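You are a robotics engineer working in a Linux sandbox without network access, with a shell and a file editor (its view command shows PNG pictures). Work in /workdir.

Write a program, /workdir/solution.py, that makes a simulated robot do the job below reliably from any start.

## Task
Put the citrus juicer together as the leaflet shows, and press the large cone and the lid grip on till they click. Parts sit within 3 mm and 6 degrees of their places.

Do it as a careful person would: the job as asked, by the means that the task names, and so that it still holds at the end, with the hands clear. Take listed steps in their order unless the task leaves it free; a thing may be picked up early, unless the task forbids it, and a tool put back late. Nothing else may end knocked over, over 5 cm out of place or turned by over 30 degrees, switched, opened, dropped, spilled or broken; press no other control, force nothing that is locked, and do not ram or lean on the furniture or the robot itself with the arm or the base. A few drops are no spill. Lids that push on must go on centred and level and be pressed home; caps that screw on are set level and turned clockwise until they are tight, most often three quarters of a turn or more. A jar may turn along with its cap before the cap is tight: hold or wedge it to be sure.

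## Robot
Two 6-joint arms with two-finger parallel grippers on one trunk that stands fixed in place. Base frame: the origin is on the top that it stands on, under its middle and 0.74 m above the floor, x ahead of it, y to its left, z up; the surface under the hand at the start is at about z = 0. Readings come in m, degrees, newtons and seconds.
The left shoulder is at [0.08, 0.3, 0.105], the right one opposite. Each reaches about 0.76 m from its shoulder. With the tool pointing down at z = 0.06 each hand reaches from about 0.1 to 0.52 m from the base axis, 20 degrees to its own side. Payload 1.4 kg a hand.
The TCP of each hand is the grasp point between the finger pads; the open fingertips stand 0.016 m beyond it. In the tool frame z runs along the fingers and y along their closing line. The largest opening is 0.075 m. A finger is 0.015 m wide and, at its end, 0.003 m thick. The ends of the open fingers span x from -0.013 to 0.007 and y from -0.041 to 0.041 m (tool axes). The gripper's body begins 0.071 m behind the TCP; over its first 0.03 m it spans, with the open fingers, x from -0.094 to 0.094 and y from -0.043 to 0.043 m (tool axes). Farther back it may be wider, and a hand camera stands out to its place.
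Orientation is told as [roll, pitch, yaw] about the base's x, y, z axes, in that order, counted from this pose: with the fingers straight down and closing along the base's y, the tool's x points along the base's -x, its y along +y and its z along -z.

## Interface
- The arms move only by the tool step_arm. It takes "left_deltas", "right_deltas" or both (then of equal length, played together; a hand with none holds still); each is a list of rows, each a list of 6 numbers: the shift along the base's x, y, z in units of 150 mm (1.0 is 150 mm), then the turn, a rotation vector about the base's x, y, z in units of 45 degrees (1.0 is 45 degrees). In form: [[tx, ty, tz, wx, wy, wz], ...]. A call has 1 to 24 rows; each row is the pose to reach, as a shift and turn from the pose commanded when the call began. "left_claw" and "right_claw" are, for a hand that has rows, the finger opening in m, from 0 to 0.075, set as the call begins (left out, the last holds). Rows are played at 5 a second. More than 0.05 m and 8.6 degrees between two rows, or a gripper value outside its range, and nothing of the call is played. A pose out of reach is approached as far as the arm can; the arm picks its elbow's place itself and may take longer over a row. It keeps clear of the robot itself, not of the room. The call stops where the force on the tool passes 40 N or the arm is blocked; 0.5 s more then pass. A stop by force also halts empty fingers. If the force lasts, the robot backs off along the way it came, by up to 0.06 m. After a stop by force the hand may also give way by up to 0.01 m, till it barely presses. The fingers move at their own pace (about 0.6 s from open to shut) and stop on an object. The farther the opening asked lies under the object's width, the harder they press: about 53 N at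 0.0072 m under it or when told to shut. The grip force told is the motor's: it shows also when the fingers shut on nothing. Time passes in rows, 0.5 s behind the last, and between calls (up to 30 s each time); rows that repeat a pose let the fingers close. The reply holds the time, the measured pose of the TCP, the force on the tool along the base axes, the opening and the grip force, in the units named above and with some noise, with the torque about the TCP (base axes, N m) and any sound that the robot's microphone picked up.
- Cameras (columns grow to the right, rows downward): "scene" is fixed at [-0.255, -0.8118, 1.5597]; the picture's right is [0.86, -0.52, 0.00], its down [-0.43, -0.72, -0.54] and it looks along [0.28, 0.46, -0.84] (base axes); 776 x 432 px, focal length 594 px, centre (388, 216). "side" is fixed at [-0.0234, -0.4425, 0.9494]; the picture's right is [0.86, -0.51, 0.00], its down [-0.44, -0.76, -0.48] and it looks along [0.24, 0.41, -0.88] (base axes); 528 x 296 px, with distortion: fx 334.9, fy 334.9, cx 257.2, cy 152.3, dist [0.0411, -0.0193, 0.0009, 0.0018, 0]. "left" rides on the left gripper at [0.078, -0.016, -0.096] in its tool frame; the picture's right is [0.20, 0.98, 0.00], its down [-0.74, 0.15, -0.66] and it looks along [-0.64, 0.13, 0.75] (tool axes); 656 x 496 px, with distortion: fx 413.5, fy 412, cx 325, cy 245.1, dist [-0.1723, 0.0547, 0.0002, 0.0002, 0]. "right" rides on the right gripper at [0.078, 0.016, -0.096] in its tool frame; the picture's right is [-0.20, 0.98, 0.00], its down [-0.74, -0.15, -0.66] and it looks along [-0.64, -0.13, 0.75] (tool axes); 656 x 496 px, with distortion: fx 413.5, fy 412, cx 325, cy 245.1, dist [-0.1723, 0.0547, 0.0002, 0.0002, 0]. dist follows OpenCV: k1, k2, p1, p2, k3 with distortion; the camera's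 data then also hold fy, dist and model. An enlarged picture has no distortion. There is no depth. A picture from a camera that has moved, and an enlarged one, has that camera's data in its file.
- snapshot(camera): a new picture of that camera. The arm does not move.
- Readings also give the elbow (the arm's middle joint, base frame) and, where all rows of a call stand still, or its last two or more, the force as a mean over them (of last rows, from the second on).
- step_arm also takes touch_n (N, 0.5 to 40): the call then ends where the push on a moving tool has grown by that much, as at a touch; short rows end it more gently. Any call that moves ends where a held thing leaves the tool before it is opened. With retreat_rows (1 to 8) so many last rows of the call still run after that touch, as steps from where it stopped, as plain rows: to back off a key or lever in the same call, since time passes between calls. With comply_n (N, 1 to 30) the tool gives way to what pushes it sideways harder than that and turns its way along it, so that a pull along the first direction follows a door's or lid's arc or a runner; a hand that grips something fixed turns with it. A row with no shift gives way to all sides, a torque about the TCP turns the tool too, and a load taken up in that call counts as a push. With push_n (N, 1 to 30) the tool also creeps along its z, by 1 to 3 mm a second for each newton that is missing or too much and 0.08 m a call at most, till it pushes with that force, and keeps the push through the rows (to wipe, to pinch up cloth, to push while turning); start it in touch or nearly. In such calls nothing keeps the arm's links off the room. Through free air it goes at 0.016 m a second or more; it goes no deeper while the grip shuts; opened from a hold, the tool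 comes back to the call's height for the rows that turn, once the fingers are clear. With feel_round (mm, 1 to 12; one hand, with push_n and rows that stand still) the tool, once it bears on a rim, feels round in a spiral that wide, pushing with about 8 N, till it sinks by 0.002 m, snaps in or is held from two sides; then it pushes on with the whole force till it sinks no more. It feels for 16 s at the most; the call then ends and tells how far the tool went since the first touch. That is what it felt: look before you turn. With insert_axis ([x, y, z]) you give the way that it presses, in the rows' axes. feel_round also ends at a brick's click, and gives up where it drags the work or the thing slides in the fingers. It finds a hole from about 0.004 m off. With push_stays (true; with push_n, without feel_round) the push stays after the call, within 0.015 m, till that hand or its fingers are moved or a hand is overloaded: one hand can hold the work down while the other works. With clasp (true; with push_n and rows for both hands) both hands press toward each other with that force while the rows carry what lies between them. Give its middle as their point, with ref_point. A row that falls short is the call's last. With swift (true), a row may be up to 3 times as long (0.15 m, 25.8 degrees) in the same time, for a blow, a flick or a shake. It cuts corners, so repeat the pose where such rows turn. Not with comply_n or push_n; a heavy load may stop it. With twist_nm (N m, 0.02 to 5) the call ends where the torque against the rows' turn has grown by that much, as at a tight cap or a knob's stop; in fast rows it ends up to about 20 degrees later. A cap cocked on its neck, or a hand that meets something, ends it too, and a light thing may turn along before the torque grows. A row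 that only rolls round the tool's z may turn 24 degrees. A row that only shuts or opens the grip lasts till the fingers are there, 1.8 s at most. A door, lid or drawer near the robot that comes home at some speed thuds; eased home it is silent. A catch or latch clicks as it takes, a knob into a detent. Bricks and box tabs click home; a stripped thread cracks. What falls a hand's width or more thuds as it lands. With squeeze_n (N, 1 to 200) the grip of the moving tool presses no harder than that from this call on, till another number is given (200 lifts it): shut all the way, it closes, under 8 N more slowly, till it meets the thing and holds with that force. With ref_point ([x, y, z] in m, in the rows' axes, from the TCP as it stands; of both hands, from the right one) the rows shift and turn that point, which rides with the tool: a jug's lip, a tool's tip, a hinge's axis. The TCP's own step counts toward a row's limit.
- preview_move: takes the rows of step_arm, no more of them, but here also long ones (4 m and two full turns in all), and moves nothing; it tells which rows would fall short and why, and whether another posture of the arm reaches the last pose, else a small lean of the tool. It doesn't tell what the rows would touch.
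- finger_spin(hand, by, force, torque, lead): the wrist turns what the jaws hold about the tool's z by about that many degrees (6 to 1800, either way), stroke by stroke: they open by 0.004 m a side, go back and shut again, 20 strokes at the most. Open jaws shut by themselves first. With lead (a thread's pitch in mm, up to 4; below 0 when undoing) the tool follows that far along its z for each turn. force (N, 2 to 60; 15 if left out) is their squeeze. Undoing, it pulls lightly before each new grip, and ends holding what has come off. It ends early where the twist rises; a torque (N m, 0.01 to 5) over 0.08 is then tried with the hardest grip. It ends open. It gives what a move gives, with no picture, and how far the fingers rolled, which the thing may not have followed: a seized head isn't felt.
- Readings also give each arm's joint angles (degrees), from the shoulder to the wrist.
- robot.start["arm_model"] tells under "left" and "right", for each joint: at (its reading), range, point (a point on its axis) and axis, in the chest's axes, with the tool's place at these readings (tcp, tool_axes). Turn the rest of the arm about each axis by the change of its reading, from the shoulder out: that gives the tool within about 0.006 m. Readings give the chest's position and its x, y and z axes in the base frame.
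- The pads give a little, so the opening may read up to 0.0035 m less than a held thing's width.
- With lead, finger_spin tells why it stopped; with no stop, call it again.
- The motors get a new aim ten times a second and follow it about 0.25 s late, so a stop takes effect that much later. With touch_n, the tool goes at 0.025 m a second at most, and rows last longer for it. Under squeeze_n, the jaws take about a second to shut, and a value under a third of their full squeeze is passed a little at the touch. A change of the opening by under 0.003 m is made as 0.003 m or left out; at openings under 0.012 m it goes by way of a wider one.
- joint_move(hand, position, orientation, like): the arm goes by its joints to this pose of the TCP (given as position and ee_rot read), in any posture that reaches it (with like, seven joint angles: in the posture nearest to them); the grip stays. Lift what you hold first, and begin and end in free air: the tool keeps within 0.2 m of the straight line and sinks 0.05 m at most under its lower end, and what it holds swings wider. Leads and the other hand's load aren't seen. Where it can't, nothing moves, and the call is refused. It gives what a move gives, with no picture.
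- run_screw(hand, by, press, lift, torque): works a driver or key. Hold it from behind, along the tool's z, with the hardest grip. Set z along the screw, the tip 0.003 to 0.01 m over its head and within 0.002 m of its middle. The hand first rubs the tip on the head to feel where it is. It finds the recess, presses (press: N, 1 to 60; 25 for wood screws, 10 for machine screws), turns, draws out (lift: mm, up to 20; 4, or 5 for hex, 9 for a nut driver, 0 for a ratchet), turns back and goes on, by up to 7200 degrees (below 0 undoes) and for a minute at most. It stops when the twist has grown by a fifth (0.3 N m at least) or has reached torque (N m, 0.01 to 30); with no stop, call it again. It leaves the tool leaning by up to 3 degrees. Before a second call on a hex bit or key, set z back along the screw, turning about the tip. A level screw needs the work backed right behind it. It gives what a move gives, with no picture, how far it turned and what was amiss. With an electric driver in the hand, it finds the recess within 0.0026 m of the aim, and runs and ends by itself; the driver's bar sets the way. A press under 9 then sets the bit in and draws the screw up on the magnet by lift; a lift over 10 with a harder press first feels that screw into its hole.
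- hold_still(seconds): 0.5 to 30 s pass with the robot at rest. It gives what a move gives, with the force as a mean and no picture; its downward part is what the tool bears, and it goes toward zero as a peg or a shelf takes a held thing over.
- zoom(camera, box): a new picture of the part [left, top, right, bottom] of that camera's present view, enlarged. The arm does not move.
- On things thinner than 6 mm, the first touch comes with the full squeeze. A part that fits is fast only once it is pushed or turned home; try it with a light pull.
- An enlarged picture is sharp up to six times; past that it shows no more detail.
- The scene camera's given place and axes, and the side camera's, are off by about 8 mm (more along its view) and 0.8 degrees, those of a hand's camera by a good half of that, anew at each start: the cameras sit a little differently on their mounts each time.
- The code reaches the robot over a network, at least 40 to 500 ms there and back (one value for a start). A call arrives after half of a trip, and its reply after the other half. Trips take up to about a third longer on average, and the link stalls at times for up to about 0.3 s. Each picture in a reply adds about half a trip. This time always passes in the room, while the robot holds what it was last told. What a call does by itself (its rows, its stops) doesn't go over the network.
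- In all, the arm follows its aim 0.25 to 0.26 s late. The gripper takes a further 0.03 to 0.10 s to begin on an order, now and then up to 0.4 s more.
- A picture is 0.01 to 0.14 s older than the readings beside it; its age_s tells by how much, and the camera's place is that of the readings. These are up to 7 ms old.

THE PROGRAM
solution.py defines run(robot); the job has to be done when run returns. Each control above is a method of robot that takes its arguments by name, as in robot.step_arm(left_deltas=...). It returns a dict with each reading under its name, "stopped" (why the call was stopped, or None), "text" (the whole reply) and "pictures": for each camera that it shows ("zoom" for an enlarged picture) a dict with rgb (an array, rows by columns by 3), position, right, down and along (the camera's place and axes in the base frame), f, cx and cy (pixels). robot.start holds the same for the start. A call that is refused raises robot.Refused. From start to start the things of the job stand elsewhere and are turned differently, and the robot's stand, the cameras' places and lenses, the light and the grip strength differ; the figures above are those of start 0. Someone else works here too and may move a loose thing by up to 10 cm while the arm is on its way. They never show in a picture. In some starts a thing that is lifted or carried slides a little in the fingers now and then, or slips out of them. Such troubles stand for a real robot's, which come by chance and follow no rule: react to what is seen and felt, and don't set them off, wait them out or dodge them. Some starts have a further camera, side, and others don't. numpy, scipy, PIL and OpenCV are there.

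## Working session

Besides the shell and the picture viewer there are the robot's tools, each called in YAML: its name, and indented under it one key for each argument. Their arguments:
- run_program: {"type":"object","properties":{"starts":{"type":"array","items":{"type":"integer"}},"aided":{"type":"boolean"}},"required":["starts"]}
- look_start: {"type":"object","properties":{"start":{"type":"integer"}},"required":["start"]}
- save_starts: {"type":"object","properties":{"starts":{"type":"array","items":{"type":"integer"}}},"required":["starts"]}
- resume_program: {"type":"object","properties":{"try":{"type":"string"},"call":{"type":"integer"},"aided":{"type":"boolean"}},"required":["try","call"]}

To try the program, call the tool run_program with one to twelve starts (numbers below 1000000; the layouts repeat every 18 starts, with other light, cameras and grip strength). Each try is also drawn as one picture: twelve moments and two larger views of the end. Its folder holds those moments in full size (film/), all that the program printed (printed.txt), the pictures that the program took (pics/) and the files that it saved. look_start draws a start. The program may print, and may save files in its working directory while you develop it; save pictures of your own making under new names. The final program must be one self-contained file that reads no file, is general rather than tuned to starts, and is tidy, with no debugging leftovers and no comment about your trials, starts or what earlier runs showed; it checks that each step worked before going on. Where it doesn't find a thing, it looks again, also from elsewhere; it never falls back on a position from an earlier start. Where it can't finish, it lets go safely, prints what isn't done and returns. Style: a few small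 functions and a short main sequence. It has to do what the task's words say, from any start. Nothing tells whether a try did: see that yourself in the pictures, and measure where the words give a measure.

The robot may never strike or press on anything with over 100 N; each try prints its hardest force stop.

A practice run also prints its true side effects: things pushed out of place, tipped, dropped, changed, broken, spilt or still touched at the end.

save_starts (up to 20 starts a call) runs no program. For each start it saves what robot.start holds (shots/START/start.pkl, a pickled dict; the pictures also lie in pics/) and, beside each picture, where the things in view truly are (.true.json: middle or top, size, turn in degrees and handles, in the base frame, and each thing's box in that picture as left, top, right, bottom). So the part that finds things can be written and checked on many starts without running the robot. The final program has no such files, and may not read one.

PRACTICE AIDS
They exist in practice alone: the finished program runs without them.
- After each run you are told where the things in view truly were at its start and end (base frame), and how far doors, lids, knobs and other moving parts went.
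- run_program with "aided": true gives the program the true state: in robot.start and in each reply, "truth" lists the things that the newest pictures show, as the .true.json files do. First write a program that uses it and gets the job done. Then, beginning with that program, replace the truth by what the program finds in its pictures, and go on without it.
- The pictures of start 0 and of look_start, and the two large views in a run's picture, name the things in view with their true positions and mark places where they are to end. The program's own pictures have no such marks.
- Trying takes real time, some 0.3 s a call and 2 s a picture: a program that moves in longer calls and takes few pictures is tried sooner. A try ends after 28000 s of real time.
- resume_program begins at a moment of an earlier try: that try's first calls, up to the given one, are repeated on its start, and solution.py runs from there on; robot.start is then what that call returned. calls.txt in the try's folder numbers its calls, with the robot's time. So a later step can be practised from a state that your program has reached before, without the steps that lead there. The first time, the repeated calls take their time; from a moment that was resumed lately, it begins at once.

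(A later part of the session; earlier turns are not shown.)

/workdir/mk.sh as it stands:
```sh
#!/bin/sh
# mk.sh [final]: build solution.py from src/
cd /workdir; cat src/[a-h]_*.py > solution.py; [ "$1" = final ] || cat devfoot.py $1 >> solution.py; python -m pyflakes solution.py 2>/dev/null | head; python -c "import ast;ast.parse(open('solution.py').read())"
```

```bash
cd /workdir; cat src/f_*.py src/g_*.py
```

```text
# ---------------------------------------------------------------- the cell, and planning in it

BOARD = .008
PERCHES = np.radians([(0, -15, 80, 80, 90, 0), (0, 2, 72, 62, 90, 0)])


class Cell:
    """The robot and the parts."""

    def __init__(self, robot):
        self.robot, self.belief = robot, Belief()
        self.arms, self.scene = [Arm(self, 'left'), Arm(self, 'right')], Eye(self, 'scene')
        self.base = Part(self.belief, 'base', BASE)
        self.steps = [Part(self.belief, design.name, design.shape, design) for design in STEPS]
        self.shaft, self.jug = self.steps[:2]
        self.socket = Part(self.belief, 'socket', SOCKET, carrier=self.base, local=raised(np.eye(4), .0553))
        self.handle = Part(self.belief, 'handle', HANDLE, carrier=self.jug)
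        self.holder = Part(self.belief, 'holder', RACKED_SHAFT)
        self.parts = [self.base, *self.steps, self.socket, self.handle, self.holder]
        self.stack, self.spots, self.clicks, self.whim = [self.base], [], 0, 0.

    def call(self, control, **arguments):
        try:
            reply = getattr(self.robot, control)(**arguments)
        except self.robot.Refused as refusal:
            raise Setback(str(refusal)) from None
        self.clicks += any(sound in reply.get('heard', '') for sound in ('snap', 'click'))
        if control != 'zoom':
            for arm in self.arms:
                arm.read(reply)
        return reply

    def other(self, arm):
        return self.arms[arm is self.arms[0]]

    def guide(self, part, height):
        """The part on which another is centred when its foot is this high over the base's."""
        name = part.design.host if height > part.design.entry - .012 else part.design.bed
        return next(p for p in self.parts if p.name == name)

    def blockers(self, eye, part, own=True):
        """The arms and parts that may hide a part from a camera."""
        if part and part.shape is OPEN_FINGERS:
            return []
        arms = [solid for arm in self.arms for solid in arm.body()[:3 * own if arm.eye is eye else None]]
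        return arms + [(p.shape, p.place()) for p in [self.base, *self.steps, self.holder]
                       if p.known and p is not part and not p.shape.clear
                       and not (part is self.socket and p is self.base)]


class Room:
    """The free room for an arm. Parts that it works on may come closer; so may a load's foot."""

    def __init__(self, arm, close=(), absent=(), alone=False):
        cell, self.arm = arm.cell, arm
        known = [p for p in cell.parts if p.known]
        carried = [p for p in known if arm in (p.carrier, getattr(p.carrier, 'carrier', None))]
        self.load = [(p.shape.hull, inv(arm.place()) @ p.place()) for p in carried if p not in absent]
        clouds = [(apply(p.place(), p.shape.skin), .01 * (p in close)) for p in known
                  if p not in carried and p not in absent]
        post = np.mean([a.shoulder for a in cell.arms], 0) * [0, 1, 0] - .03 * X
        clouds.append((apply(pose(shift=post), POST.skin), 0))
        if not alone:
            other = cell.other(arm)
            clouds += [(apply(at, solid.skin), -.015) for solid, at in other.body()]
        self.points = np.vstack([points for points, _ in clouds])
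        self.spare = np.concatenate([np.full(len(points), spare) for points, spare in clouds])
        self.front = max([p.middle()[0] + p.shape.radius for p in known if p not in carried] + [.48])

    def clearance(self, joints, opening, floor=BOARD):
        """The least gap between the arm and anything else. floor: how low the fingers may come."""
        tool, _, pivots = self.arm.posture(joints)
        near = norm(self.points - apply(tool, -.08 * Z), axis=1) < .26
        own = np.vstack([np.linspace(pivots[0] * [1, 1, 0], pivots[0] + .05 * Z, 6), np.linspace(*pivots[1:3], 10)])
        points, spare = np.vstack([self.points[near], own]), np.r_[self.spare[near], [-.046] * 6, [-.038] * 10]
        gaps = []
        for i, (solid, at) in enumerate(self.arm.solids(opening) + self.load):
            corners = apply(tool @ at, solid.corners)
            gaps += [(solid.gaps(apply(inv(tool @ at), points)) + spare).min(),
                     corners[:, 2].min() - (floor if i < 2 else max(floor, BOARD)),
                     (self.front + .03 + .35 * corners[:, 2] - corners[:, 0]).min()]
        for a, b in zip(pivots[1:3], pivots[2:4]):
            along = np.clip((self.points - a) @ (b - a) / norm(b - a) ** 2, 0, 1)
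            gaps.append((norm(self.points - a - along[:, None] * (b - a), axis=1) + self.spare).min() - .035)
        return min(gaps)


def sweep(arm, start, end):
    """A gentle path in the joints from one posture to another."""
    poses = arm.chain.forward(np.linspace(start, end, 11))[0]
    steps = change(poses[:-1], poses[1:])
    count = int(16 * max(norm(steps[:, :3], axis=1).max() / .04, norm(steps[:, 3:], axis=1).max() / (6 * DEG))) + 3
    return start + np.outer(eased(count), end - start)


def travel(arm, goal, opening=None):
    """Go to a posture by the first way that is free: directly or by raised postures."""
    room, start = Room(arm), arm.joints
    width = max(arm.opening, opening or 0)
    wanted = min(.025, room.clearance(start, width), room.clearance(goal, width)) - .002
    ways = [[], [np.r_[start[0], goal[1:]]], [np.r_[goal[0], start[1:]]]]
    ways += [[arm.nodded(start, angle), arm.nodded(goal, angle)] for angle in (.15, .4)]
    for headings in ([(start[0] + goal[0]) / 2], [start[0]], [goal[0]], [start[0], goal[0]]):
        ways += [[np.r_[heading, perch[1:]] for heading in headings] for perch in PERCHES]
    best, best_gap = None, -np.inf
    for way in ways:
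        stops = [start, *way, goal]
        path = np.vstack([sweep(arm, a, b) for a, b in zip(stops, stops[1:])])
        gap = min(room.clearance(joints, width) for joints in path)
        if gap > best_gap + .002:
            best, best_gap = path, gap
        if gap >= wanted:
            break
    if best_gap < min(wanted, .005):
        raise Setback('no way is free')
    arm.play(best, opening)


def park(arm):
    goal = arm.turned(PERCHES[0], 20 * DEG)
    if norm(arm.joints - goal) > .15:
        travel(arm, goal, None if arm.load else WIDEST)


def viewpoint(arm, points, part=None, slope=45 * DEG, distance=.28, aside=0., clear=.03, alone=False):
    """The posture from which the camera best shows these points, near the wished slope, distance
    and bearing of its look, and how far it falls short of that."""
    target, room, eye = points.mean(0), Room(arm, alone=alone), arm.eye
    sight = unit(eye.local[:3, 2] - .33 * eye.local[:3, 1])
    turn, tilt, length = grid(np.arange(-60, 61, 15) * DEG, np.arange(-20, 66, 10) * DEG,
                              distance * np.array([.65, .8, 1, 1.2, 1.45, 1.75]))
    tools = pointing(arm.bearing(target) + turn, tilt)
    tools[:, :3, 3] = target - (tools[:, :3, :3] @ (eye.local[:3, 3] + np.outer(length, sight))[..., None])[..., 0]
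    joints, leeway = arm.solve(tools)
    cost = abs(np.arcsin(-tools[:, 2, :3] @ sight) - slope) + abs(np.log(length / distance)) + .5 * abs(turn - aside)
    cost += arm.cell.whim * RANDOM.random(len(cost))
    blockers, best, best_cost = arm.cell.blockers(eye, part, own=False), None, np.inf
    floor = .05 if all(p.known for p in arm.cell.steps) else .1
    for i in np.argsort(cost):
        if cost[i] < best_cost and leeway[i] > 5 * DEG and room.clearance(joints[i], WIDEST, floor) > clear:
            view = View(tools[i] @ eye.local, .87 * eye.lens['f'], eye.size / 2, eye.size)
            view.blockers = [(solid, tools[i] @ at) for solid, at in arm.solids(WIDEST)[:3]] + blockers
            total = cost[i] + 2 * (1 - view.shows(points).mean())
            if total < best_cost:
                best, best_cost = joints[i], total
    return best_cost, best


def view_from(arm, points, part=None, **wishes):
    """Go where the camera shows these points. Tells whether there is such a place."""
    joints = viewpoint(arm, points, part, **wishes)[1]
    if joints is not None:
        travel(arm, joints, WIDEST)
    return joints is not None


def inspect(cell, part, **wishes):
    """Bring the hand camera that can see a part best to it, and return that camera."""
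    arm = min(cell.arms, key=lambda arm: viewpoint(arm, part.sample(), part, alone=True, **wishes)[0])
    park(cell.other(arm))
    view_from(arm, part.sample(), part, **wishes)
    return arm.eye


# ---------------------------------------------------------------- choosing grasps

LEANS = np.arange(-180, 180, 5) * DEG


def span(part):
    """How wide the fingers open to take a part."""
    return min(part.design.pinch[2] + part.design.gape, WIDEST)


def grasps(part):
    """Tool poses in a part's frame, one for each side and lean."""
    radius, height, _ = part.design.pinch
    side, lean = grid([1, -1] if radius else [0], LEANS)
    pads = pose(Z * 30 * DEG * part.shape.keyed, np.outer(side * radius, Y) + height * Z)
    return pads @ pointing(0, lean) @ pose(shift=-PAD * Z)


def lowest(part, at):
    return apply(at, part.shape.skin)[:, 2].min()


def on_juicer(cell, at):
    return norm((at - cell.base.place())[:2, 3]) < .08


def rise(cell, part, at):
    """How far above this pose the part, or the fingers round it, are clear of what is there."""
    own = apply(at, part.shape.skin)[:, 2].max() - apply(at, part.design.pinch[1] * Z)[2] + .025
    if not on_juicer(cell, at):
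        return own
    return max(own, max(apply(p.place(), p.shape.skin)[:, 2].max() for p in cell.stack) + .015 - lowest(part, at))


def ratings(arm, part, at, holds):
    """For each of the holds: how well the arm has the part at this pose and above it (0: not at all,
    1: easily), and the tool's pose at the best spin about the part's axis."""
    cell, there = arm.cell, not arm.load and np.allclose(at, part.place())
    room = Room(arm, [part] + cell.stack * bool(on_juicer(cell, at)), [] if there else [part], alone=True)
    spins = pose(np.outer(np.arange(0, 360, 60 if part.shape.keyed else 15) * DEG, Z))
    tools = at @ spins @ holds[:, None]
    rating, floor = np.zeros(tools.shape[:2]), lowest(part, at) - .01
    tried = tuple(np.nonzero((tools[..., 2, 2] < -.15) & (abs(tools[..., 2, 1]) < .45)))
    if len(tried[0]):
        joints, leeway = arm.solve(raised(tools[tried][:, None], np.array([0, rise(cell, part, at)])))
        ease = np.minimum(leeway.min(1) / (15 * DEG), 1) - .06 * norm(joints[:, 0, 4:] - [np.pi / 2, 0], axis=1) \
            - .1 * joints[:, 0, 1].clip(0) ** 2 - .35 * np.arccos(-tools[tried][:, 2, 2]) ** 2
        ease *= 1 - cell.whim * RANDOM.random(len(ease))
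        for k in np.argsort(-ease):
            hold, spin = tried[0][k], tried[1][k]
            if ease[k] > max(rating[hold].max(), .1):
                gap = min(room.clearance(q, span(part), floor) for q in joints[k])
                rating[hold, spin] = ease[k] * np.clip(gap / .012, 0, 1)
    return rating.max(1), tools[np.arange(len(tools)), rating.argmax(1)]


def on_axis(cell, part, height=None):
    """The centred pose at which a part's foot is this high over the base's, by default at its seat."""
    height = height or part.design.seat
    guide, base = cell.guide(part, height).place(), cell.base.place()
    at = guide @ pose(shift=Z * (height - (inv(base) @ guide)[2, 3]))
    return changed(at, np.r_[0, 0, 0, turn_between(at[:3, 2], base[:3, 2])])


def stations(arm, part, tilts):
    """Poses in which an arm may lay a part down, at the handiest of the places that have been cleared."""
    taken = np.vstack([p.sample() for p in arm.cell.parts if p.known and part not in (p, p.carrier)])
    free = [spot for spot in arm.cell.spots if norm((taken - spot)[:, :2], axis=1).min() > part.shape.size + .01]
    return [pose(shift=spot + BOARD * Z) @ rest for rest in rests(part.shape, tilts, 30)
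            for spot in sorted(free, key=lambda spot: abs(norm((spot - arm.shoulder)[:2]) - .33))[:1]]


def plan(cell, part):
    """The arm and its tool's pose to take a part, and where to bring it: onto the juicer (None) if one
    grasp serves at both ends, or else to the pose on the table from which it gets there most easily.
    Onto its side a part may be let drop from a tilt of 15 degrees."""
    holds, at = grasps(part), part.place()
    takes, tools = map(np.array, zip(*[ratings(arm, part, at, holds) for arm in cell.arms]))
    ends, rated = [None], [[ratings(arm, part, on_axis(cell, part), holds)[0] for arm in cell.arms]]
    if np.minimum(takes, rated[0]).max() < .3:
        ends += [end for arm in cell.arms for end in stations(arm, part, [0, *part.shape.tilts()])]
        rated += [[ratings(arm, part, end, holds)[0] for arm in cell.arms] for end in ends[1:]]
    rated = np.array(rated)
    lying = np.array([end is not None and abs(end[2, 2]) < .9 for end in ends])[:, None, None]
    puts = np.maximum(rated, .8 * lying * np.maximum(np.roll(rated, 3, -1), np.roll(rated, -3, -1)))
    links, worth = np.minimum(rated[:, None], puts).max((2, 3)), np.eye(len(ends))[0]
    for _ in range(3):
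        worth[1:] = .6 * np.minimum(links[1:], worth).max(1)
    rating = np.minimum(np.minimum(takes, puts), worth[:, None, None]) * (1 + .2 * takes * puts)
    end, side, hold = np.unravel_index(rating.argmax(), rating.shape)
    if rating.max() < .03:
        raise Setback(f'there is no way to take the {part.name}')
    return cell.arms[side], tools[side, hold], ends[end]
# ---------------------------------------------------------------- finding the parts

TILE = np.column_stack(grid(np.arange(-.05, .05, .003), np.arange(-.05, .05, .003), [0]))
TABLE = np.column_stack(grid(np.arange(.1, .61, .1), np.arange(-.6, .71, .1), [BOARD / 2]))
LOOKOUT = np.radians([0, -20, 100, 84, 90, 0])


def rests(shape, tilts, step):
    """The poses in which a shape lies at these tilts, toward bearings so many degrees apart."""
    return [shape.resting(tilt, bearing) for tilt in tilts
            for bearing in np.arange(0, 360 if .1 < tilt < 3 else 1, step) * DEG]


def sightings(view, shape, fallen):
    """The poses on the table at which a shape best matches a view."""
    probes = shape.middle(np.eye(4)) + .6 * shape.radius * np.array([X, Y, -X, -Y, 0 * X])
    found, poses = [], rests(shape, [0, 15 * DEG, *shape.tilts()] if fallen else [0], 20)
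    for centre in TABLE[view.frames(TABLE + probes[-1], .05)]:
        places = centre + TILE
        places = places[view.tinted(shape, view.project(places[:, None] + probes)).mean(1) > .4]
        if len(places) and view.shows(shape.sample(pose(shift=places.mean(0)))).mean() > .4:
            for rest in poses:
                scores = view.matches(shape, pose(shift=places.mean(0)) @ rest, places - places.mean(0))
                found += [(scores[i], pose(shift=places[i]) @ rest) for i in peaks(scores, places, .012, 2)]
    return [at for _, at in sorted(found, key=lambda sighting: -sighting[0])[:8 if fallen else 4]]


def rivals(cell, part, at):
    """The parts that are thought to be where this part would be."""
    return [p for p in [cell.base, *cell.steps, cell.holder] if p.known and p is not part and p.carrier is None
            and norm(p.middle() - part.shape.middle(at)) < .6 * (p.shape.radius + part.shape.radius)]


def detect(eye, views, part, fallen):
    """Seek a part on the table, and take the best fit that has its colour and no better explanation."""
    cell, shape, fits = eye.cell, part.shape, []
    for view in views:
        eye.aim(view, part)
        for guess in sightings(view, shape, fallen or bool(shape.tint)):
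            found = fit(view, shape, guess, view.along(shape, guess, .006, .025))
            overlap, upright = view.overlap(shape, found.at), 1 + .1 * np.digitize(found.at[2, 2], (.9, .99))
            if (found.score > shape.sure + .08 and overlap > .4 and view.shows(shape.sample(found.at)).mean() > .6
                    and all(p.trust < found.score for p in rivals(cell, part, found.at))):
                fits.append(((found.score * overlap) ** 3 * found.edges * upright, found))
    if fits:
        found = max(fits, key=lambda rated: rated[0])[1]
        for rival in rivals(cell, part, found.at):
            rival.forget()
        part.local, part.trust = found.at, found.score
        part.unsettle(.1, .3, keep=0)
        eye.absorb(part, found)
        part.lies_at(*(0, .0005, .2 * DEG) if part is cell.base else (BOARD / 2, .004))


def scan(eye, wanted=(), fallen=False):
    """Look over the table. Measure the parts that are known, and seek the wanted ones that are not."""
    cell = eye.cell
    strips = [np.column_stack(grid([.1, .58], [y - .2, y + .2], [0, .05])) for y in (-.38, -.1, .18, .46)]
    views = [eye.picture(points) for points in ([None] if eye.carrier else strips)]
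    for view, part in itertools.product(views, [cell.base, *cell.steps, cell.holder]):
        if eye.carrier and part.known and part.carrier is None and part.shape is not HOLDER:
            eye.aim(view, part)
            if view.shows(part.sample()).mean() > .8:
                eye.measure(view, part)
    for part in sorted(wanted, key=lambda p: -p.shape.sure):
        if not part.known:
            detect(eye, views, part, fallen)


def lookouts(cell):
    """The cameras one after another, each brought to a place from which it looks over the table."""
    yield from (arm.eye for arm in cell.arms)
    for arm in cell.arms:
        park(arm)
    yield cell.scene
    for heading, arm in itertools.product((-55, -20, 30, 0), cell.arms[::-1]):
        with contextlib.suppress(Setback):
            park(cell.other(arm))
            travel(arm, arm.turned(LOOKOUT, heading * DEG))
        yield arm.eye


def seek(cell, wanted):
    """Look for parts from one place after another till they are found."""
    for fallen in (False, True):
        eyes = lookouts(cell)
        while not all(part.known for part in wanted) and (eye := next(eyes, None)):
            scan(eye, wanted, fallen)
    for part in wanted:
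        if not part.known:
            raise Setback(f'the {part.name} is nowhere to be seen')


def examine(cell, part):
    """Look closely at a part on the table, and find out anew how it lies and how it is turned."""
    eye = inspect(cell, part, distance=.2 + 1.5 * part.shape.size)
    if part is cell.shaft:
        eye.find_turn(part, 60 * DEG)
        return
    view, fallen = eye.picture(eye.surround(part, .015)), part.place()[2, 2] < .9
    part.forget()
    detect(eye, [view], part, fallen)
    if not part.known:
        scan(eye, [part])
        raise Setback(f'the {part.name} is not where it was')
    if part is cell.jug:
        cell.handle.local = np.eye(4)
        eye.find_turn(cell.handle, 360 * DEG)


def survey(cell):
    """Raise the hands, find all parts, and learn on the way how the arms and cameras are off."""
    for arm in cell.arms:
        arm.glide(pose(shift=arm.place()[:3, 3] * [1, 1, 0] + .2 * Z) @ pointing(0, 22 * DEG), .02)
        arm.eye.look(arm.fingers)
    for arm in cell.arms:
        park(arm)
        arm.eye.look(arm.fingers)
    wanted = [cell.base, cell.holder, *cell.steps[1:]]
    scan(cell.scene, wanted)
    seek(cell, [cell.base])
    for arm in cell.arms[::-1]:
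        park(cell.other(arm))
        for aside in (-30 * DEG, 30 * DEG):
            view_from(arm, cell.base.sample(), cell.base, slope=45 * DEG + aside / 3, aside=aside)
            arm.eye.look(cell.base)
            scan(arm.eye, wanted)
        arm.eye.find_turn(cell.socket, 60 * DEG)
    seek(cell, wanted)
    cell.shaft.local, cell.holder.shape = cell.holder.place(), HOLDER
    cell.shaft.unsettle(.005, 3 * DEG)
    examine(cell, cell.jug)
```

```bash
cd /workdir; cat src/h_*.py devfoot.py; cat sm.py at.sh part.sh; ./mk.sh
```

```text
# ---------------------------------------------------------------- taking and laying down

def follow(arm, part):
    """Look at a part on the way to it, and make sure that it is still there."""
    before = part.middle()
    if not arm.eye.look(part, reach=.03):
        part.forget()
        raise Setback(f'the {part.name} is not where it was')
    if norm(part.middle() - before) > .02:
        raise Setback(f'the {part.name} has been moved')


def pick(arm, part, tool):
    """Take a part with the tool at this pose, and lift it."""
    cell, high = arm.cell, rise(arm.cell, part, part.place())
    tips = min(apply(tool @ at, finger.corners)[:, 2].min() for finger, at in arm.solids(span(part))[:2])
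    grasp = inv(part.place()) @ raised(tool, max(lowest(part, part.place()) + .001 - tips, 0))
    park(cell.other(arm))
    travel(arm, arm.solve(raised(tool, high))[0], span(part))
    follow(arm, part)
    arm.settle(raised(part.place() @ grasp, high - .012), .003)
    follow(arm, part)
    arm.glide(raised(part.place() @ grasp, .005))
    arm.eye.look(part)
    if arm.settle(part.place() @ grasp, .001) > .005:
        raise Setback(f'something keeps the fingers from the {part.name}')
    arm.grip(0)
    if abs(arm.opening + .001 - part.design.pinch[2]) > .004:
        raise Setback(f'the fingers missed the {part.name}')
    if lowest(part, part.place()) < .02:
        cell.spots.append(part.middle() * [1, 1, 0])
    part.hand_to(arm)
    arm.load = part
    part.unsettle(.002, 2 * DEG)
    arm.glide(raised(arm.place(), high))
    arm.eye.look(part, reach=.01)


def holding(arm, at, turn=0., keyed=False):
    """The tool pose that has the load's foot and axis as in this pose. About that axis the load is turned
    from how it is now: by an angle, or till its hexagon is keyed to the pose's."""
    now = arm.load.place()
    now = changed(now, np.r_[(at - now)[:3, 3], turn_between(now[:3, 2], at[:3, 2])])
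    if keyed:
        turn = (change(now, at)[3:] @ at[:3, 2] + 30 * DEG) % (60 * DEG) - 30 * DEG
    return now @ pose(Z * turn) @ inv(arm.load.local)


def carry(arm, at, least=0.):
    """Bring the load over a pose. Tells whether the arm, as it holds it, can put it there."""
    (rating,), (tool,) = ratings(arm, arm.load, at, inv(arm.load.local)[None])
    if rating > least:
        travel(arm, arm.solve(raised(tool, rise(arm.cell, arm.load, at)))[0])
    return rating > least


def release(arm, carrier):
    """Let go of the load, and draw the hand up."""
    part = arm.load
    arm.relax()
    part.hand_to(carrier)
    arm.load = None
    arm.grip(span(part))
    part.unsettle(.002, 2 * DEG)
    arm.glide(raised(arm.place(), rise(arm.cell, part, part.place())))


def lay_down(arm, wished=None):
    """Put the load on the table: in the wished pose if that can be done, or else upright, or else anyhow."""
    part = arm.load
    places = stations(arm, part, [0, 20 * DEG, *part.shape.tilts(), 45 * DEG, 135 * DEG])
    if wished is not None:
        hinge = unit(np.cross(Z, wished[:3, 2]))
        tipped = [changed(wished, np.r_[0, 0, 0, hinge * angle * DEG]) for angle in (0, 15, -15)]
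        places[:0] = [raised(at, BOARD - lowest(part, at)) for at in tipped]
    for least, at in itertools.product((.15, 0), places):
        if carry(arm, at, least):
            arm.eye.look(part, reach=.01)
            arm.settle(holding(arm, raised(at, .006)), .003)
            arm.glide(holding(arm, raised(at, -.003)), .003, free=False)
            return release(arm, None)
    raise Setback(f'there is no place to put the {part.name} down')


# ---------------------------------------------------------------- putting a part on

def level(cell, part):
    """How high a part's foot is over the base's."""
    return (inv(cell.base.place()) @ part.place())[2, 3]


def misfit(cell, part):
    """How far a part's rim is above its place, or half of how far it is off its axis."""
    at = inv(on_axis(cell, part)) @ part.place()
    return max(norm(at[:2, 3]) / 2, at[2, 3] + part.shape.radius * angle_between(at[:3, 2], Z))


def watch(cell, part):
    """Measure a part and its guide with both cameras. Tells whether one of them shows the part."""
    return any([arm.eye.look(cell.guide(part, level(cell, part)), part, reach=.005) for arm in cell.arms])


def line_up(arm, height):
    """Hold the load a little above a height, where a nod of the shoulder brings it onto its axis."""
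    for gap, within in ((.006, .001), (.005, .0005)):
        arm.load.unsettle(.001, DEG)
        watch(arm.cell, arm.load)
        goal = holding(arm, on_axis(arm.cell, arm.load, height), keyed=arm.load.shape.keyed)
        _, axes, points = arm.posture(arm.joints)
        nod = axes[1] * gap / np.cross(axes[1], goal[:3, 3] - points[1])[2]
        arm.settle(changed(goal, np.r_[0, 0, 0, nod], points[1]), within, arm.load.local[:3, 3])


def sink(arm, turn=0.):
    """Lower the load along its axis as far as it goes easily, turning it first. Tells whether it is well in."""
    cell, part, before = arm.cell, arm.load, np.inf
    while before - level(cell, part) > .004:
        before = level(cell, part)
        goal = holding(arm, on_axis(cell, part, max(before - .014, part.design.seat - .005)), turn)
        joints, leeway = arm.solve(goal, near=True)
        if turn and (leeway < 2 * DEG or Room(arm, cell.stack, [part]).clearance(joints, arm.opening) < .005):
            return False
        arm.glide(goal, .004, free=False)
        turn = 0.
    return level(cell, part) < part.design.seat + .01


def lower(arm, height):
    """Lower the load through a height. A hexagon that does not go in is turned to and fro till it does."""
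    part = arm.load
    arm.nudge(part.place()[:3, 3], Z * (height - .004 - level(arm.cell, part)), *NOD)
    for turn in [0] + part.design.hexagon * ([10] * 4 + [-10] * 8):
        if sink(arm, turn * DEG):
            break


def press(arm):
    """Press the load down, harder and harder, till it clicks."""
    cell, tool, clicks = arm.cell, arm.place(), arm.cell.clicks
    for force in range(10, 49, 4):
        with contextlib.suppress(Setback):
            arm.bear_down(raised(tool, arm.place()[2, 3] - tool[2, 3]), force)
        if not arm.load:
            raise Setback('the part slipped out')
        if cell.clicks > clicks:
            break
    arm.relax()


def insert(arm):
    """Put the load onto the juicer while the other arm's camera watches."""
    cell, part, design, watcher = arm.cell, arm.load, arm.load.design, arm.cell.other(arm)
    if not carry(arm, on_axis(cell, part)):
        raise Setback(f'the {part.name} has turned in the fingers')
    view_from(watcher, np.vstack([part.sample(), cell.guide(part, design.entry).sample()]), part, slope=25 * DEG, distance=.3)
    watcher.eye.look(max(cell.stack, key=lambda p: p.shape.radius * (not p.shape.clear)), reach=.02)
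    part.unsettle(.004, 5 * DEG)
    watch(cell, part)
    clicks, height = cell.clicks, design.entry
    for _ in range(4):
        line_up(arm, height)
        lower(arm, height)
        part.unsettle(.001, DEG)
        watch(cell, part)
        if design.click and cell.clicks == clicks and level(cell, part) < design.seat + .008:
            press(arm)
        if cell.clicks > clicks if design.click else misfit(cell, part) < .004:
            break
        height = np.clip(level(cell, part) + .002, design.seat + .007, design.entry)
    if level(cell, part) > design.seat + .01:
        arm.glide(raised(arm.place(), rise(cell, part, part.place())), free=False)
        raise Setback(f'the {part.name} does not go on')
    release(arm, cell.base)
    if not watch(cell, part) or misfit(cell, part) > .005 or design.click and cell.clicks == clicks:
        raise Setback(f'the {part.name} does not sit right')
    cell.stack.append(part)


# ---------------------------------------------------------------- the job

TRIES = 10


def recover(cell):
    """Free the hands after a setback."""
    for arm in cell.arms:
        with contextlib.suppress(Setback):
            if arm.load:
                lay_down(arm)
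            elif arm.opening < WIDEST - .002:
                arm.grip(arm.opening + .02)
                arm.glide(raised(arm.place(), .03), free=False)


def mount(cell, part):
    """Bring a part to its place. After a setback it begins again, with more whim in its choices."""
    cell.whim = 0.
    for _ in range(TRIES):
        try:
            seek(cell, [part])
            if part.carrier is None:
                examine(cell, part)
            arm, tool, station = plan(cell, part)
            pick(arm, part, tool)
            if station is None:
                return insert(arm)
            lay_down(arm, station)
        except Setback as setback:
            print(f'{setback}; trying again')
            cell.whim = min(cell.whim + .1, .4)
            recover(cell)
    raise Setback(f'the {part.name} could not be put on')


def run(robot):
    cell = Cell(robot)
    try:
        survey(cell)
        for part in cell.steps:
            mount(cell, part)
    except Setback as setback:
        print(f'{setback}. Not done:', ', '.join(p.name for p in cell.steps if p not in cell.stack))
        recover(cell)
    for arm in cell.arms:
        with contextlib.suppress(Setback):
            park(arm)


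# ======== development only
import pickle, time, traceback
TRIES = 4
LOG = []; TRUTH = {}; OUT = []
TNAME = {'base': 'juicer motor base', 'shaft': 'drive shaft', 'jug': 'juice jug', 'collar': 'green collar', 'strainer': 'white strainer', 'pulp disc': 'pulp disc', 'small cone': 'small cone', 'large cone': 'large cone', 'lid': 'juicer lid', 'lid grip': 'lid grip'}
def say(*a): OUT.append(' '.join(str(x) for x in a))
def mm(v): return np.round(np.asarray(v) * 1e3, 1)
def dg(v): return np.round(np.asarray(v) / DEG, 1)
def truepose(t):
    at = pose(Z * t['yaw'] * DEG, t['centre'])
    return at @ pose(shift=[-.019 * ('jug' in t['name']), 0, -t['size'][2] / 2])
def wrap(owner, name, after=None, before=None):
    get = globals().get if owner is None else lambda n: getattr(owner, n)
    old = get(name)
    if old is None: return
    def new(*a, **k):
        if before: before(*a, **k)
        r = old(*a, **k)
        if after: after(r, *a, **k)
        return r
    if owner is None: globals()[name] = new
    else: setattr(owner, name, new)
NCALL = [0]; NOW = [0]; PIC = [None, -1]
def _call(r, cell, control, **k):
    NCALL[0] += 1; NOW[0] = r.get('t', NOW[0])
    for t in r.get('truth') or []: TRUTH[t['name']] = dict(t, call=NCALL[0])
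    LOG.append(('call', NCALL[0], control, k, {n: v for n, v in r.items() if n != 'pictures'}))
    if control != 'zoom':
        ex = [l for l in r['text'].split('\n') if l and not l.startswith(('t:', 'left_', 'right_', 'chest', 'left joints', 'right joints', 'truth'))]
        side = 'left' if 'left_deltas' in k or k.get('hand') == 'left' else 'right'; arm = cell.arms[side == 'right']
        rel = ''
        if arm.load and cell.base.known and norm((arm.load.place() - cell.base.place())[:2, 3]) < .03:
            l = inv(cell.base.place()) @ arm.load.place(); rel = f'load {mm(l[:3,3])} {dg(l[:2,2])}'
        say(f"#{NCALL[0]} t{NOW[0]:.0f} {side[0]} n{len(k.get(side+'_deltas',[]))}", mm(arm.place()[:3, 3]), 'F', np.round(r[side + '_wrist_force']).astype(int), 'w', mm(arm.opening), rel, ex or '')
wrap(Cell, 'call', _call)
def _picture(v, eye, *a):
    PIC[1] += 1; v.n = PIC[1]; arm = eye.carrier or eye.cell.arms[0]
    LOG.append(('pic', PIC[1], eye.name, dict(jpg=cv2.imencode('.jpg', v.rgb, [cv2.IMWRITE_JPEG_QUALITY, 92, cv2.IMWRITE_JPEG_SAMPLING_FACTOR, cv2.IMWRITE_JPEG_SAMPLING_FACTOR_444])[1].tobytes(), at=v.at, f=v.f, centre=v.centre, call=NCALL[0], tool=arm.place(), opening=arm.opening, joints=[a.joints for a in eye.cell.arms], truth={n: t for n, t in TRUTH.items() if n in TNAME.values()})))
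wrap(Eye, 'picture', _picture)
_fit = fit
class Fit2(Fit): pass
def fit(view, *a):
    f = Fit2(*_fit(view, *a)); f.view = view; f.blockers = view.blockers; return f
_absorb = Eye.absorb
def absorb(self, part, found):
    v = found.view; guess = part.place(); doubt = self.doubt(part)
    uv = v.edges(part.shape, found.at).uv
    LOG.append(('fit', v.n, part.name, dict(score=found.score, at=found.at, guess=guess, cam=v.at.copy(), uv=uv.astype(np.float32), cov=found.cov, doubt=doubt, carrier=getattr(part.carrier, 'side', getattr(part.carrier, 'name', None)),
        blockers=[(next((n for n, s in SHAPES.items() if s is b), None), at) for b, at in found.blockers])))
    inn = v.at[:3, :3].T @ (part.shape.middle(found.at) - part.middle())
    ok = _absorb(self, part, found); t = TRUTH.get(TNAME.get(part.name.replace('holder', 'shaft'))); b = TRUTH.get('juicer motor base'); err = ''
    if t and t['call'] >= NCALL[0] - 3:
        tm = np.array(t['centre']) - (pose(Z * t['yaw'] * DEG)[:3, 0] * .019 if 'jug' in t['name'] else 0)
        err = f"err {mm(part.middle() - tm)} tilt {dg(angle_between(part.place()[:3,2], Z))}/{t['tilt']}"
        if b and norm((tm - b['centre'])[:2]) < .03: err += f" true {mm(tm - b['centre'] + Z * (.0375 - part.shape.height / 2))}"
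    if t and part.shape.keyed or part.name in ('socket', 'handle'):
        t = t or (b if part.name == 'socket' else TRUTH.get('juice jug'))
        if t: err += f" yaw {dg(np.arctan2(*part.place()[1::-1, 0]))}/{t['yaw']}"
    say(f"   p{v.n} {self.name[0]} {part.name}: {'ok' if ok else 'NO'} {found.score:.2f} n{len(uv)} inn {mm(inn)} {dg(angle_between(found.at[:3,2], guess[:3,2]))} sd {mm(np.sqrt(np.diag(doubt)[:3].max()))}", err)
    return ok
Eye.absorb = absorb
SHAPES = {n: s for n, s in list(globals().items()) if isinstance(s, (Shape, Solid))} | {'F0': FINGERS[0], 'F1': FINGERS[1]} | {f'H{i}': h for i, h in enumerate(HAND)}
for _n in ('pick', 'insert', 'survey', 'set_down', 'seek', 'examine', 'press', 'release', 'lay_down', 'lower', 'line_up'):
    wrap(None, _n, before=lambda *a, _n=_n, **k: say('==', _n, *[getattr(x, 'name', getattr(x, 'side', '')) for x in a]))
_init = Setback.__init__
def _setback(self, *a): say('!! SETBACK', *a); _init(self, *a)
Setback.__init__ = _setback
def _plan(r, cell, part): say('== plan', part.name, r[0].side, 'tilt', dg(np.arccos(-r[1][2, 2])), 'to', r[2] if r[2] is None else (mm(r[2][:3, 3]), np.round(r[2][:3, 2], 2)))
wrap(None, 'misfit', lambda r, cell, part: say('   misfit', part.name, mm(r), mm((inv(on_axis(cell, part)) @ part.place())[:3, 3]), dg((inv(on_axis(cell, part)) @ part.place())[:2, 2])))
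wrap(None, 'plan', _plan)
wrap(None, 'sink', before=lambda arm, turn=0: turn and say('== twist', dg(turn)))
wrap(None, 'detect', lambda r, eye, views, part, fallen: say('   detect', eye.name, part.name, fallen, part.known and round(part.trust, 2)))
_run = run
def run(robot):
    np.set_printoptions(precision=4, suppress=True, linewidth=200)
    for t in robot.start.get('truth') or []: TRUTH[t['name']] = dict(t, call=0)
    LOG.append(('start', {k: v for k, v in robot.start.items() if k != 'pictures'}))
    try: _run(robot)
    except Exception: say(traceback.format_exc())
    finally:
        pickle.dump(LOG, open('log.pkl', 'wb')); open('out.txt', 'w').write('\n'.join(OUT))
        print('calls', NCALL[0], 't', NOW[0], 'cpu', round(time.process_time()))
# sm.py RUN : one block per start: events and the true end state
import sys,glob,re,pickle,numpy as np
SEAT={'drive shaft':(55,108),'juice jug':(55.3,85),'green collar':(102.2,12.8),'white strainer':(119.5,40),'pulp disc':(123.2,16.5),'small cone':(139.4,46.2),'large cone':(143.3,58.4),'juicer lid':(152.5,74),'lid grip':(213.5,21.8)}
for d in sorted(glob.glob(f'runs/{sys.argv[1]}*')):
    try: T=open(d+'/out.txt').read().split('\n')
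    except Exception: print(d,'no log'); continue
    o=[]; last=''
    for l in T:
        if l.startswith('#'): last=l.split()[:2]
        if l.startswith('== plan'): w=l.split(' tilt ')[0].split(); o.append(f"| {' '.join(w[2:-1])} {w[-1][0]}"+('' if 'None' in l else ' REGRASP'))
        elif l.startswith('== lower'): o.append('v')
        elif l.startswith('== twist'): o[-1]+='~'
        elif l.startswith('== press'): o.append('P')
        elif l.startswith('== lay_down'): o.append('lay')
        elif l.startswith('   misfit'): o.append(l.split(' [')[0].split()[-1])
        elif l.startswith('!!') and 'blocked' not in l: o.append(f'\n   !{last[0]} {l[11:100]}\n  ')
        elif l.startswith('Traceback'): o.append('\n'+'\n'.join(T[-5:]))
        if 'heard' in l and l.startswith('#'): o.append('*'+re.search(r'heard: ([\w ,]+)',l)[1]+last[0])
    print(d[5:],*last,' '.join(o))
#!/bin/sh
# at.sh run fromcall tocall [grep-v]
f=$(ls -d runs/$1*)/out.txt
awk -v a=$2 -v b=$3 '/^#/{n=substr($1,2)+0} n>=a&&n<=b' $f | grep -Ev "${4:-^$}" | sed -E "s/stopped in row ([0-9]+) \((left|right) hand\): /STOP\1 /; s/; the commanded pose is now the measured one//g; s/\. /  /g; s/ +/ /g; s/\[ /[/g; s/ \]/]/g; s/ n[0-9]+ inn/ inn/; s/ sd [0-9.]+//" | cut -c1-${W:-140}
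#!/bin/sh
# part.sh run "part name" [grep -v] : log of one part from its insert on (FROM=pick to start earlier)
f=$(ls -d runs/$1*)/out.txt
awk -v p="$2" -v from="${FROM:-insert}" '/^== pick/{on=index($0,p)>0; if(on&&from=="pick")go=1; if(!on)go=0} /^== examine/{go=0} on&&/^== insert/{go=1} /^Traceback/{exit} go' $f | grep -Ev "${3:-^$}" | sed -E "s/stopped in row ([0-9]+) \((left|right) hand\): /STOP\1 /; s/; the commanded pose is now the measured one//g; s/\. /  /g; s/ +/ /g; s/\[ /[/g; s/ \]/]/g; s/ n[0-9]+ inn/ inn/; s/ sd [0-9.]+//" | cut -c1-${W:-150}
```

run_program:
  starts: [15,5,12]
  aided: true

```text
start 15: the program ran to its end; ended at 1150 s after 549 calls; force stops 0; side effects: none; picture: runs/021_start15/film.png
truly, at the start (base frame, m): juicer motor base middle [0.384, 0.007, 0.038], turned -21.0 degrees; drive shaft middle [0.253, 0.173, 0.062], turned -87.0 degrees; juice jug middle [0.224, 0.389, 0.051], turned 97.0 degrees; green collar middle [0.332, 0.198, 0.015], turned 7.0 degrees; white strainer middle [0.294, -0.362, 0.028], turned -89.0 degrees; pulp disc middle [0.461, 0.216, 0.017], turned -87.0 degrees; small cone middle [0.106, -0.137, 0.023], turned -118.0 degrees; juicer lid middle [0.439, -0.214, 0.045], turned -89.0 degrees; large cone middle [0.499, 0.42, 0.037], turned 111.0 degrees; lid grip middle [0.452, -0.348, 0.019], turned 39.0 degrees; blue drying board middle [0.37, -0.286, 0.004], turned -89.0 degrees; blue drying board middle [0.365, 0.3, 0.017], turned -87.0 degrees; red napkin middle [0.308, -0.572, 0.021], its own corners [[0.313, -0.552, 0.001], [0.404, -0.596, 0.002], [0.371, -0.49, 0.001], [0.207, -0.534, 0.001]], 33% lying open; juicer leaflet middle [0.674, 0.064, 0.133], turned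 -89.0 degrees
truly, at the end (base frame, m): juicer motor base middle [0.384, 0.007, 0.038], turned -21.0 degrees; drive shaft middle [0.384, 0.007, 0.109], turned -142.0 degrees; juice jug middle [0.403, 0.01, 0.098], turned 7.0 degrees; green collar middle [0.384, 0.007, 0.109], turned -11.0 degrees; white strainer middle [0.384, 0.008, 0.14], turned -46.0 degrees; pulp disc middle [0.385, 0.008, 0.132], turned -121.0 degrees; small cone middle [0.384, 0.008, 0.163], turned -82.0 degrees; juicer lid middle [0.384, 0.008, 0.19], turned -63.0 degrees; large cone middle [0.384, 0.008, 0.172], turned 58.0 degrees; lid grip middle [0.384, 0.008, 0.225], turned 83.0 degrees; blue drying board middle [0.365, 0.3, 0.017], turned -87.0 degrees; blue drying board middle [0.37, -0.286, 0.004], turned -89.0 degrees; red napkin middle [0.308, -0.572, 0.021], its own corners [[0.313, -0.552, 0.001], [0.404, -0.596, 0.002], [0.371, -0.49, 0.001], [0.207, -0.534, 0.001]], 33% lying open
the strainer has been moved; trying again
the fingers missed the small cone; trying again
a pose is out of reach; trying again
calls 549 t 1150.3 cpu 119

start 5: the program ran to its end; ended at 1879 s after 796 calls; force stops 0; side effects: none; picture: runs/021_start5/film.png
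truly, at the start (base frame, m): juicer motor base middle [0.409, 0.009, 0.038], turned 179.0 degrees; drive shaft middle [0.255, 0.16, 0.062], turned -90.0 degrees; juice jug middle [0.249, 0.368, 0.051], turned 121.0 degrees; green collar middle [0.345, 0.137, 0.015], turned 111.0 degrees; white strainer middle [0.287, -0.338, 0.028], turned -89.0 degrees; pulp disc middle [0.465, 0.19, 0.017], turned -90.0 degrees; small cone middle [0.148, -0.134, 0.023], turned 88.0 degrees; juicer lid middle [0.432, -0.19, 0.045], turned -89.0 degrees; large cone middle [0.558, 0.294, 0.034], turned 105.0 degrees; lid grip middle [0.448, -0.466, 0.011], turned 165.0 degrees; blue drying board middle [0.375, 0.28, 0.017], turned -90.0 degrees; blue drying board middle [0.364, -0.261, 0.004], turned -89.0 degrees; red napkin middle [0.308, -0.572, 0.021], its own corners [[0.313, -0.552, 0.001], [0.404, -0.596, 0.002], [0.371, -0.49, 0.001], [0.207, -0.534, 0.001]], 33% lying open; juicer leaflet middle [0.669, 0.004, 0.133], turned -88.0 degrees
truly, at the end (base frame, m): juicer motor base middle [0.365, -0.022, 0.038], turned -130.0 degrees; drive shaft middle [0.365, -0.022, 0.109], turned -70.0 degrees; juice jug middle [0.362, -0.004, 0.098], turned 101.0 degrees; green collar middle [0.366, -0.023, 0.109], turned -163.0 degrees; white strainer middle [0.365, -0.023, 0.14], turned 16.0 degrees; pulp disc middle [0.366, -0.023, 0.132], turned -42.0 degrees; small cone middle [0.365, -0.022, 0.163], turned 176.0 degrees; juicer lid middle [0.371, -0.026, 0.194], turned 1.0 degrees; large cone middle [0.365, -0.022, 0.172], turned 126.0 degrees; lid grip middle [0.553, 0.161, 0.015], turned 114.0 degrees; blue drying board middle [0.375, 0.28, 0.017], turned -90.0 degrees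; blue drying board middle [0.364, -0.261, 0.004], turned -89.0 degrees; red napkin middle [0.308, -0.573, 0.02], its own corners [[0.31, -0.556, 0.002], [0.403, -0.594, 0.002], [0.373, -0.499, 0.001], [0.207, -0.534, 0.001]], 34% lying open
the strainer does not go on; trying again
the small cone slipped out; trying again
the fingers missed the small cone; trying again
the fingers missed the small cone; trying again
the lid grip does not sit right; trying again
the lid grip is not where it was; trying again
the lid grip could not be put on. Not done: lid grip
calls 796 t 1878.8 cpu 233

start 12: the program ran to its end; ended at 1101 s after 493 calls; force stops 0; side effects: none; picture: runs/021_start12/film.png
truly, at the start (base frame, m): juicer motor base middle [0.337, -0.003, 0.038], turned -7.0 degrees; drive shaft middle [0.255, 0.16, 0.062], turned -90.0 degrees; juice jug middle [0.272, 0.327, 0.051], turned -145.0 degrees; green collar middle [0.33, 0.125, 0.015], turned -168.0 degrees; white strainer middle [0.297, -0.355, 0.028], turned -90.0 degrees; pulp disc middle [0.465, 0.19, 0.017], turned -90.0 degrees; small cone middle [0.151, -0.118, 0.023], turned -153.0 degrees; juicer lid middle [0.445, -0.21, 0.045], turned -90.0 degrees; large cone middle [0.484, 0.307, 0.037], turned 11.0 degrees; lid grip middle [0.325, -0.219, 0.019], turned -13.0 degrees; blue drying board middle [0.375, 0.28, 0.017], turned -90.0 degrees; blue drying board middle [0.375, -0.28, 0.004], turned -90.0 degrees; red napkin middle [0.308, -0.572, 0.021], its own corners [[0.313, -0.552, 0.001], [0.404, -0.596, 0.002], [0.371, -0.49, 0.001], [0.207, -0.534, 0.001]], 33% lying open; juicer leaflet middle [0.665, -0.027, 0.133], turned -88.0 degrees
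truly, at the end (base frame, m): juicer motor base middle [0.337, -0.003, 0.038], turned -7.0 degrees; juice jug middle [0.322, 0.008, 0.098], turned 145.0 degrees; white strainer middle [0.338, -0.002, 0.14], turned -25.0 degrees; pulp disc middle [0.338, -0.002, 0.132], turned -121.0 degrees; small cone middle [0.339, -0.003, 0.163], turned -123.0 degrees; juicer lid middle [0.339, -0.002, 0.19], turned -56.0 degrees; large cone middle [0.339, -0.003, 0.172], turned -36.0 degrees; lid grip middle [0.339, -0.002, 0.225], turned 20.0 degrees; blue drying board middle [0.375, 0.28, 0.017], turned -90.0 degrees; blue drying board middle [0.375, -0.28, 0.004], turned -90.0 degrees; red napkin middle [0.308, -0.572, 0.021], its own corners [[0.313, -0.552, 0.001], [0.404, -0.596, 0.002], [0.371, -0.49, 0.001], [0.207, -0.534, 0.001]], 33% lying open
the strainer has been moved; trying again
calls 493 t 1100.6 cpu 113
```

```bash
cd /workdir; python sm.py 021; cp -r src src_old3
```

```text
021_start12 #493 t1101 | shaft l v 0.1 0.1 | jug l v 1.0 0.4 | collar l v 0.6 0.2 | strainer r 
   !#206 the strainer has been moved
   | strainer r v 2.0 1.2 | pulp disc l v 0.5 0.3 | small cone l v 1.1 0.6 | large cone l v P *snap#388 0.2 | lid r v 1.0 0.7 | lid grip r v P *snap#483 0.2
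021_start15 #549 t1150 | shaft l v 0.1 0.0 | jug l v 21.3 v 0.5 0.9 | collar l v 0.2 0.2 | strainer r 
   !#225 the strainer has been moved
   | strainer r v 3.5 1.0 | pulp disc l v 1.2 0.3 | small cone l 
   !#335 the fingers missed the small cone
   | small cone l 
   !#344 a pose is out of reach
   | small cone l v~ 1.0 0.6 | large cone l v P *snap#442 0.7 | lid r v 0.9 0.9 | lid grip r v P *snap#540 0.3
021_start5 #796 t1879 | shaft r v 0.1 0.1 | jug l v 1.2 0.6 | collar l v 0.3 0.3 | strainer r v 48.6 v 48.5 v 47.8 v 47.8 
   !#274 the strainer does not go on
   lay | strainer r v 2.2 0.5 | pulp disc l v 0.9 0.8 | small cone l *thud#393 
   !#393 the small cone slipped out
   | small cone l 
   !#418 the fingers missed the small cone
   | small cone l 
   !#435 the fingers missed the small cone
   | small cone l v 0.9 0.2 | large cone l v P *snap#519 0.4 | lid r v 0.9 0.5 | lid grip r REGRASP lay | lid grip l REGRASP lay | lid grip l v P v P v P v P *thud#781 
   !#782 the lid grip does not sit right
   | lid grip r 
   !#789 the lid grip is not where it was
   
   !#793 a pose is out of reach
   
   !#793 the lid grip could not be put on
   
   !#794 a pose is out of reach
  
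```

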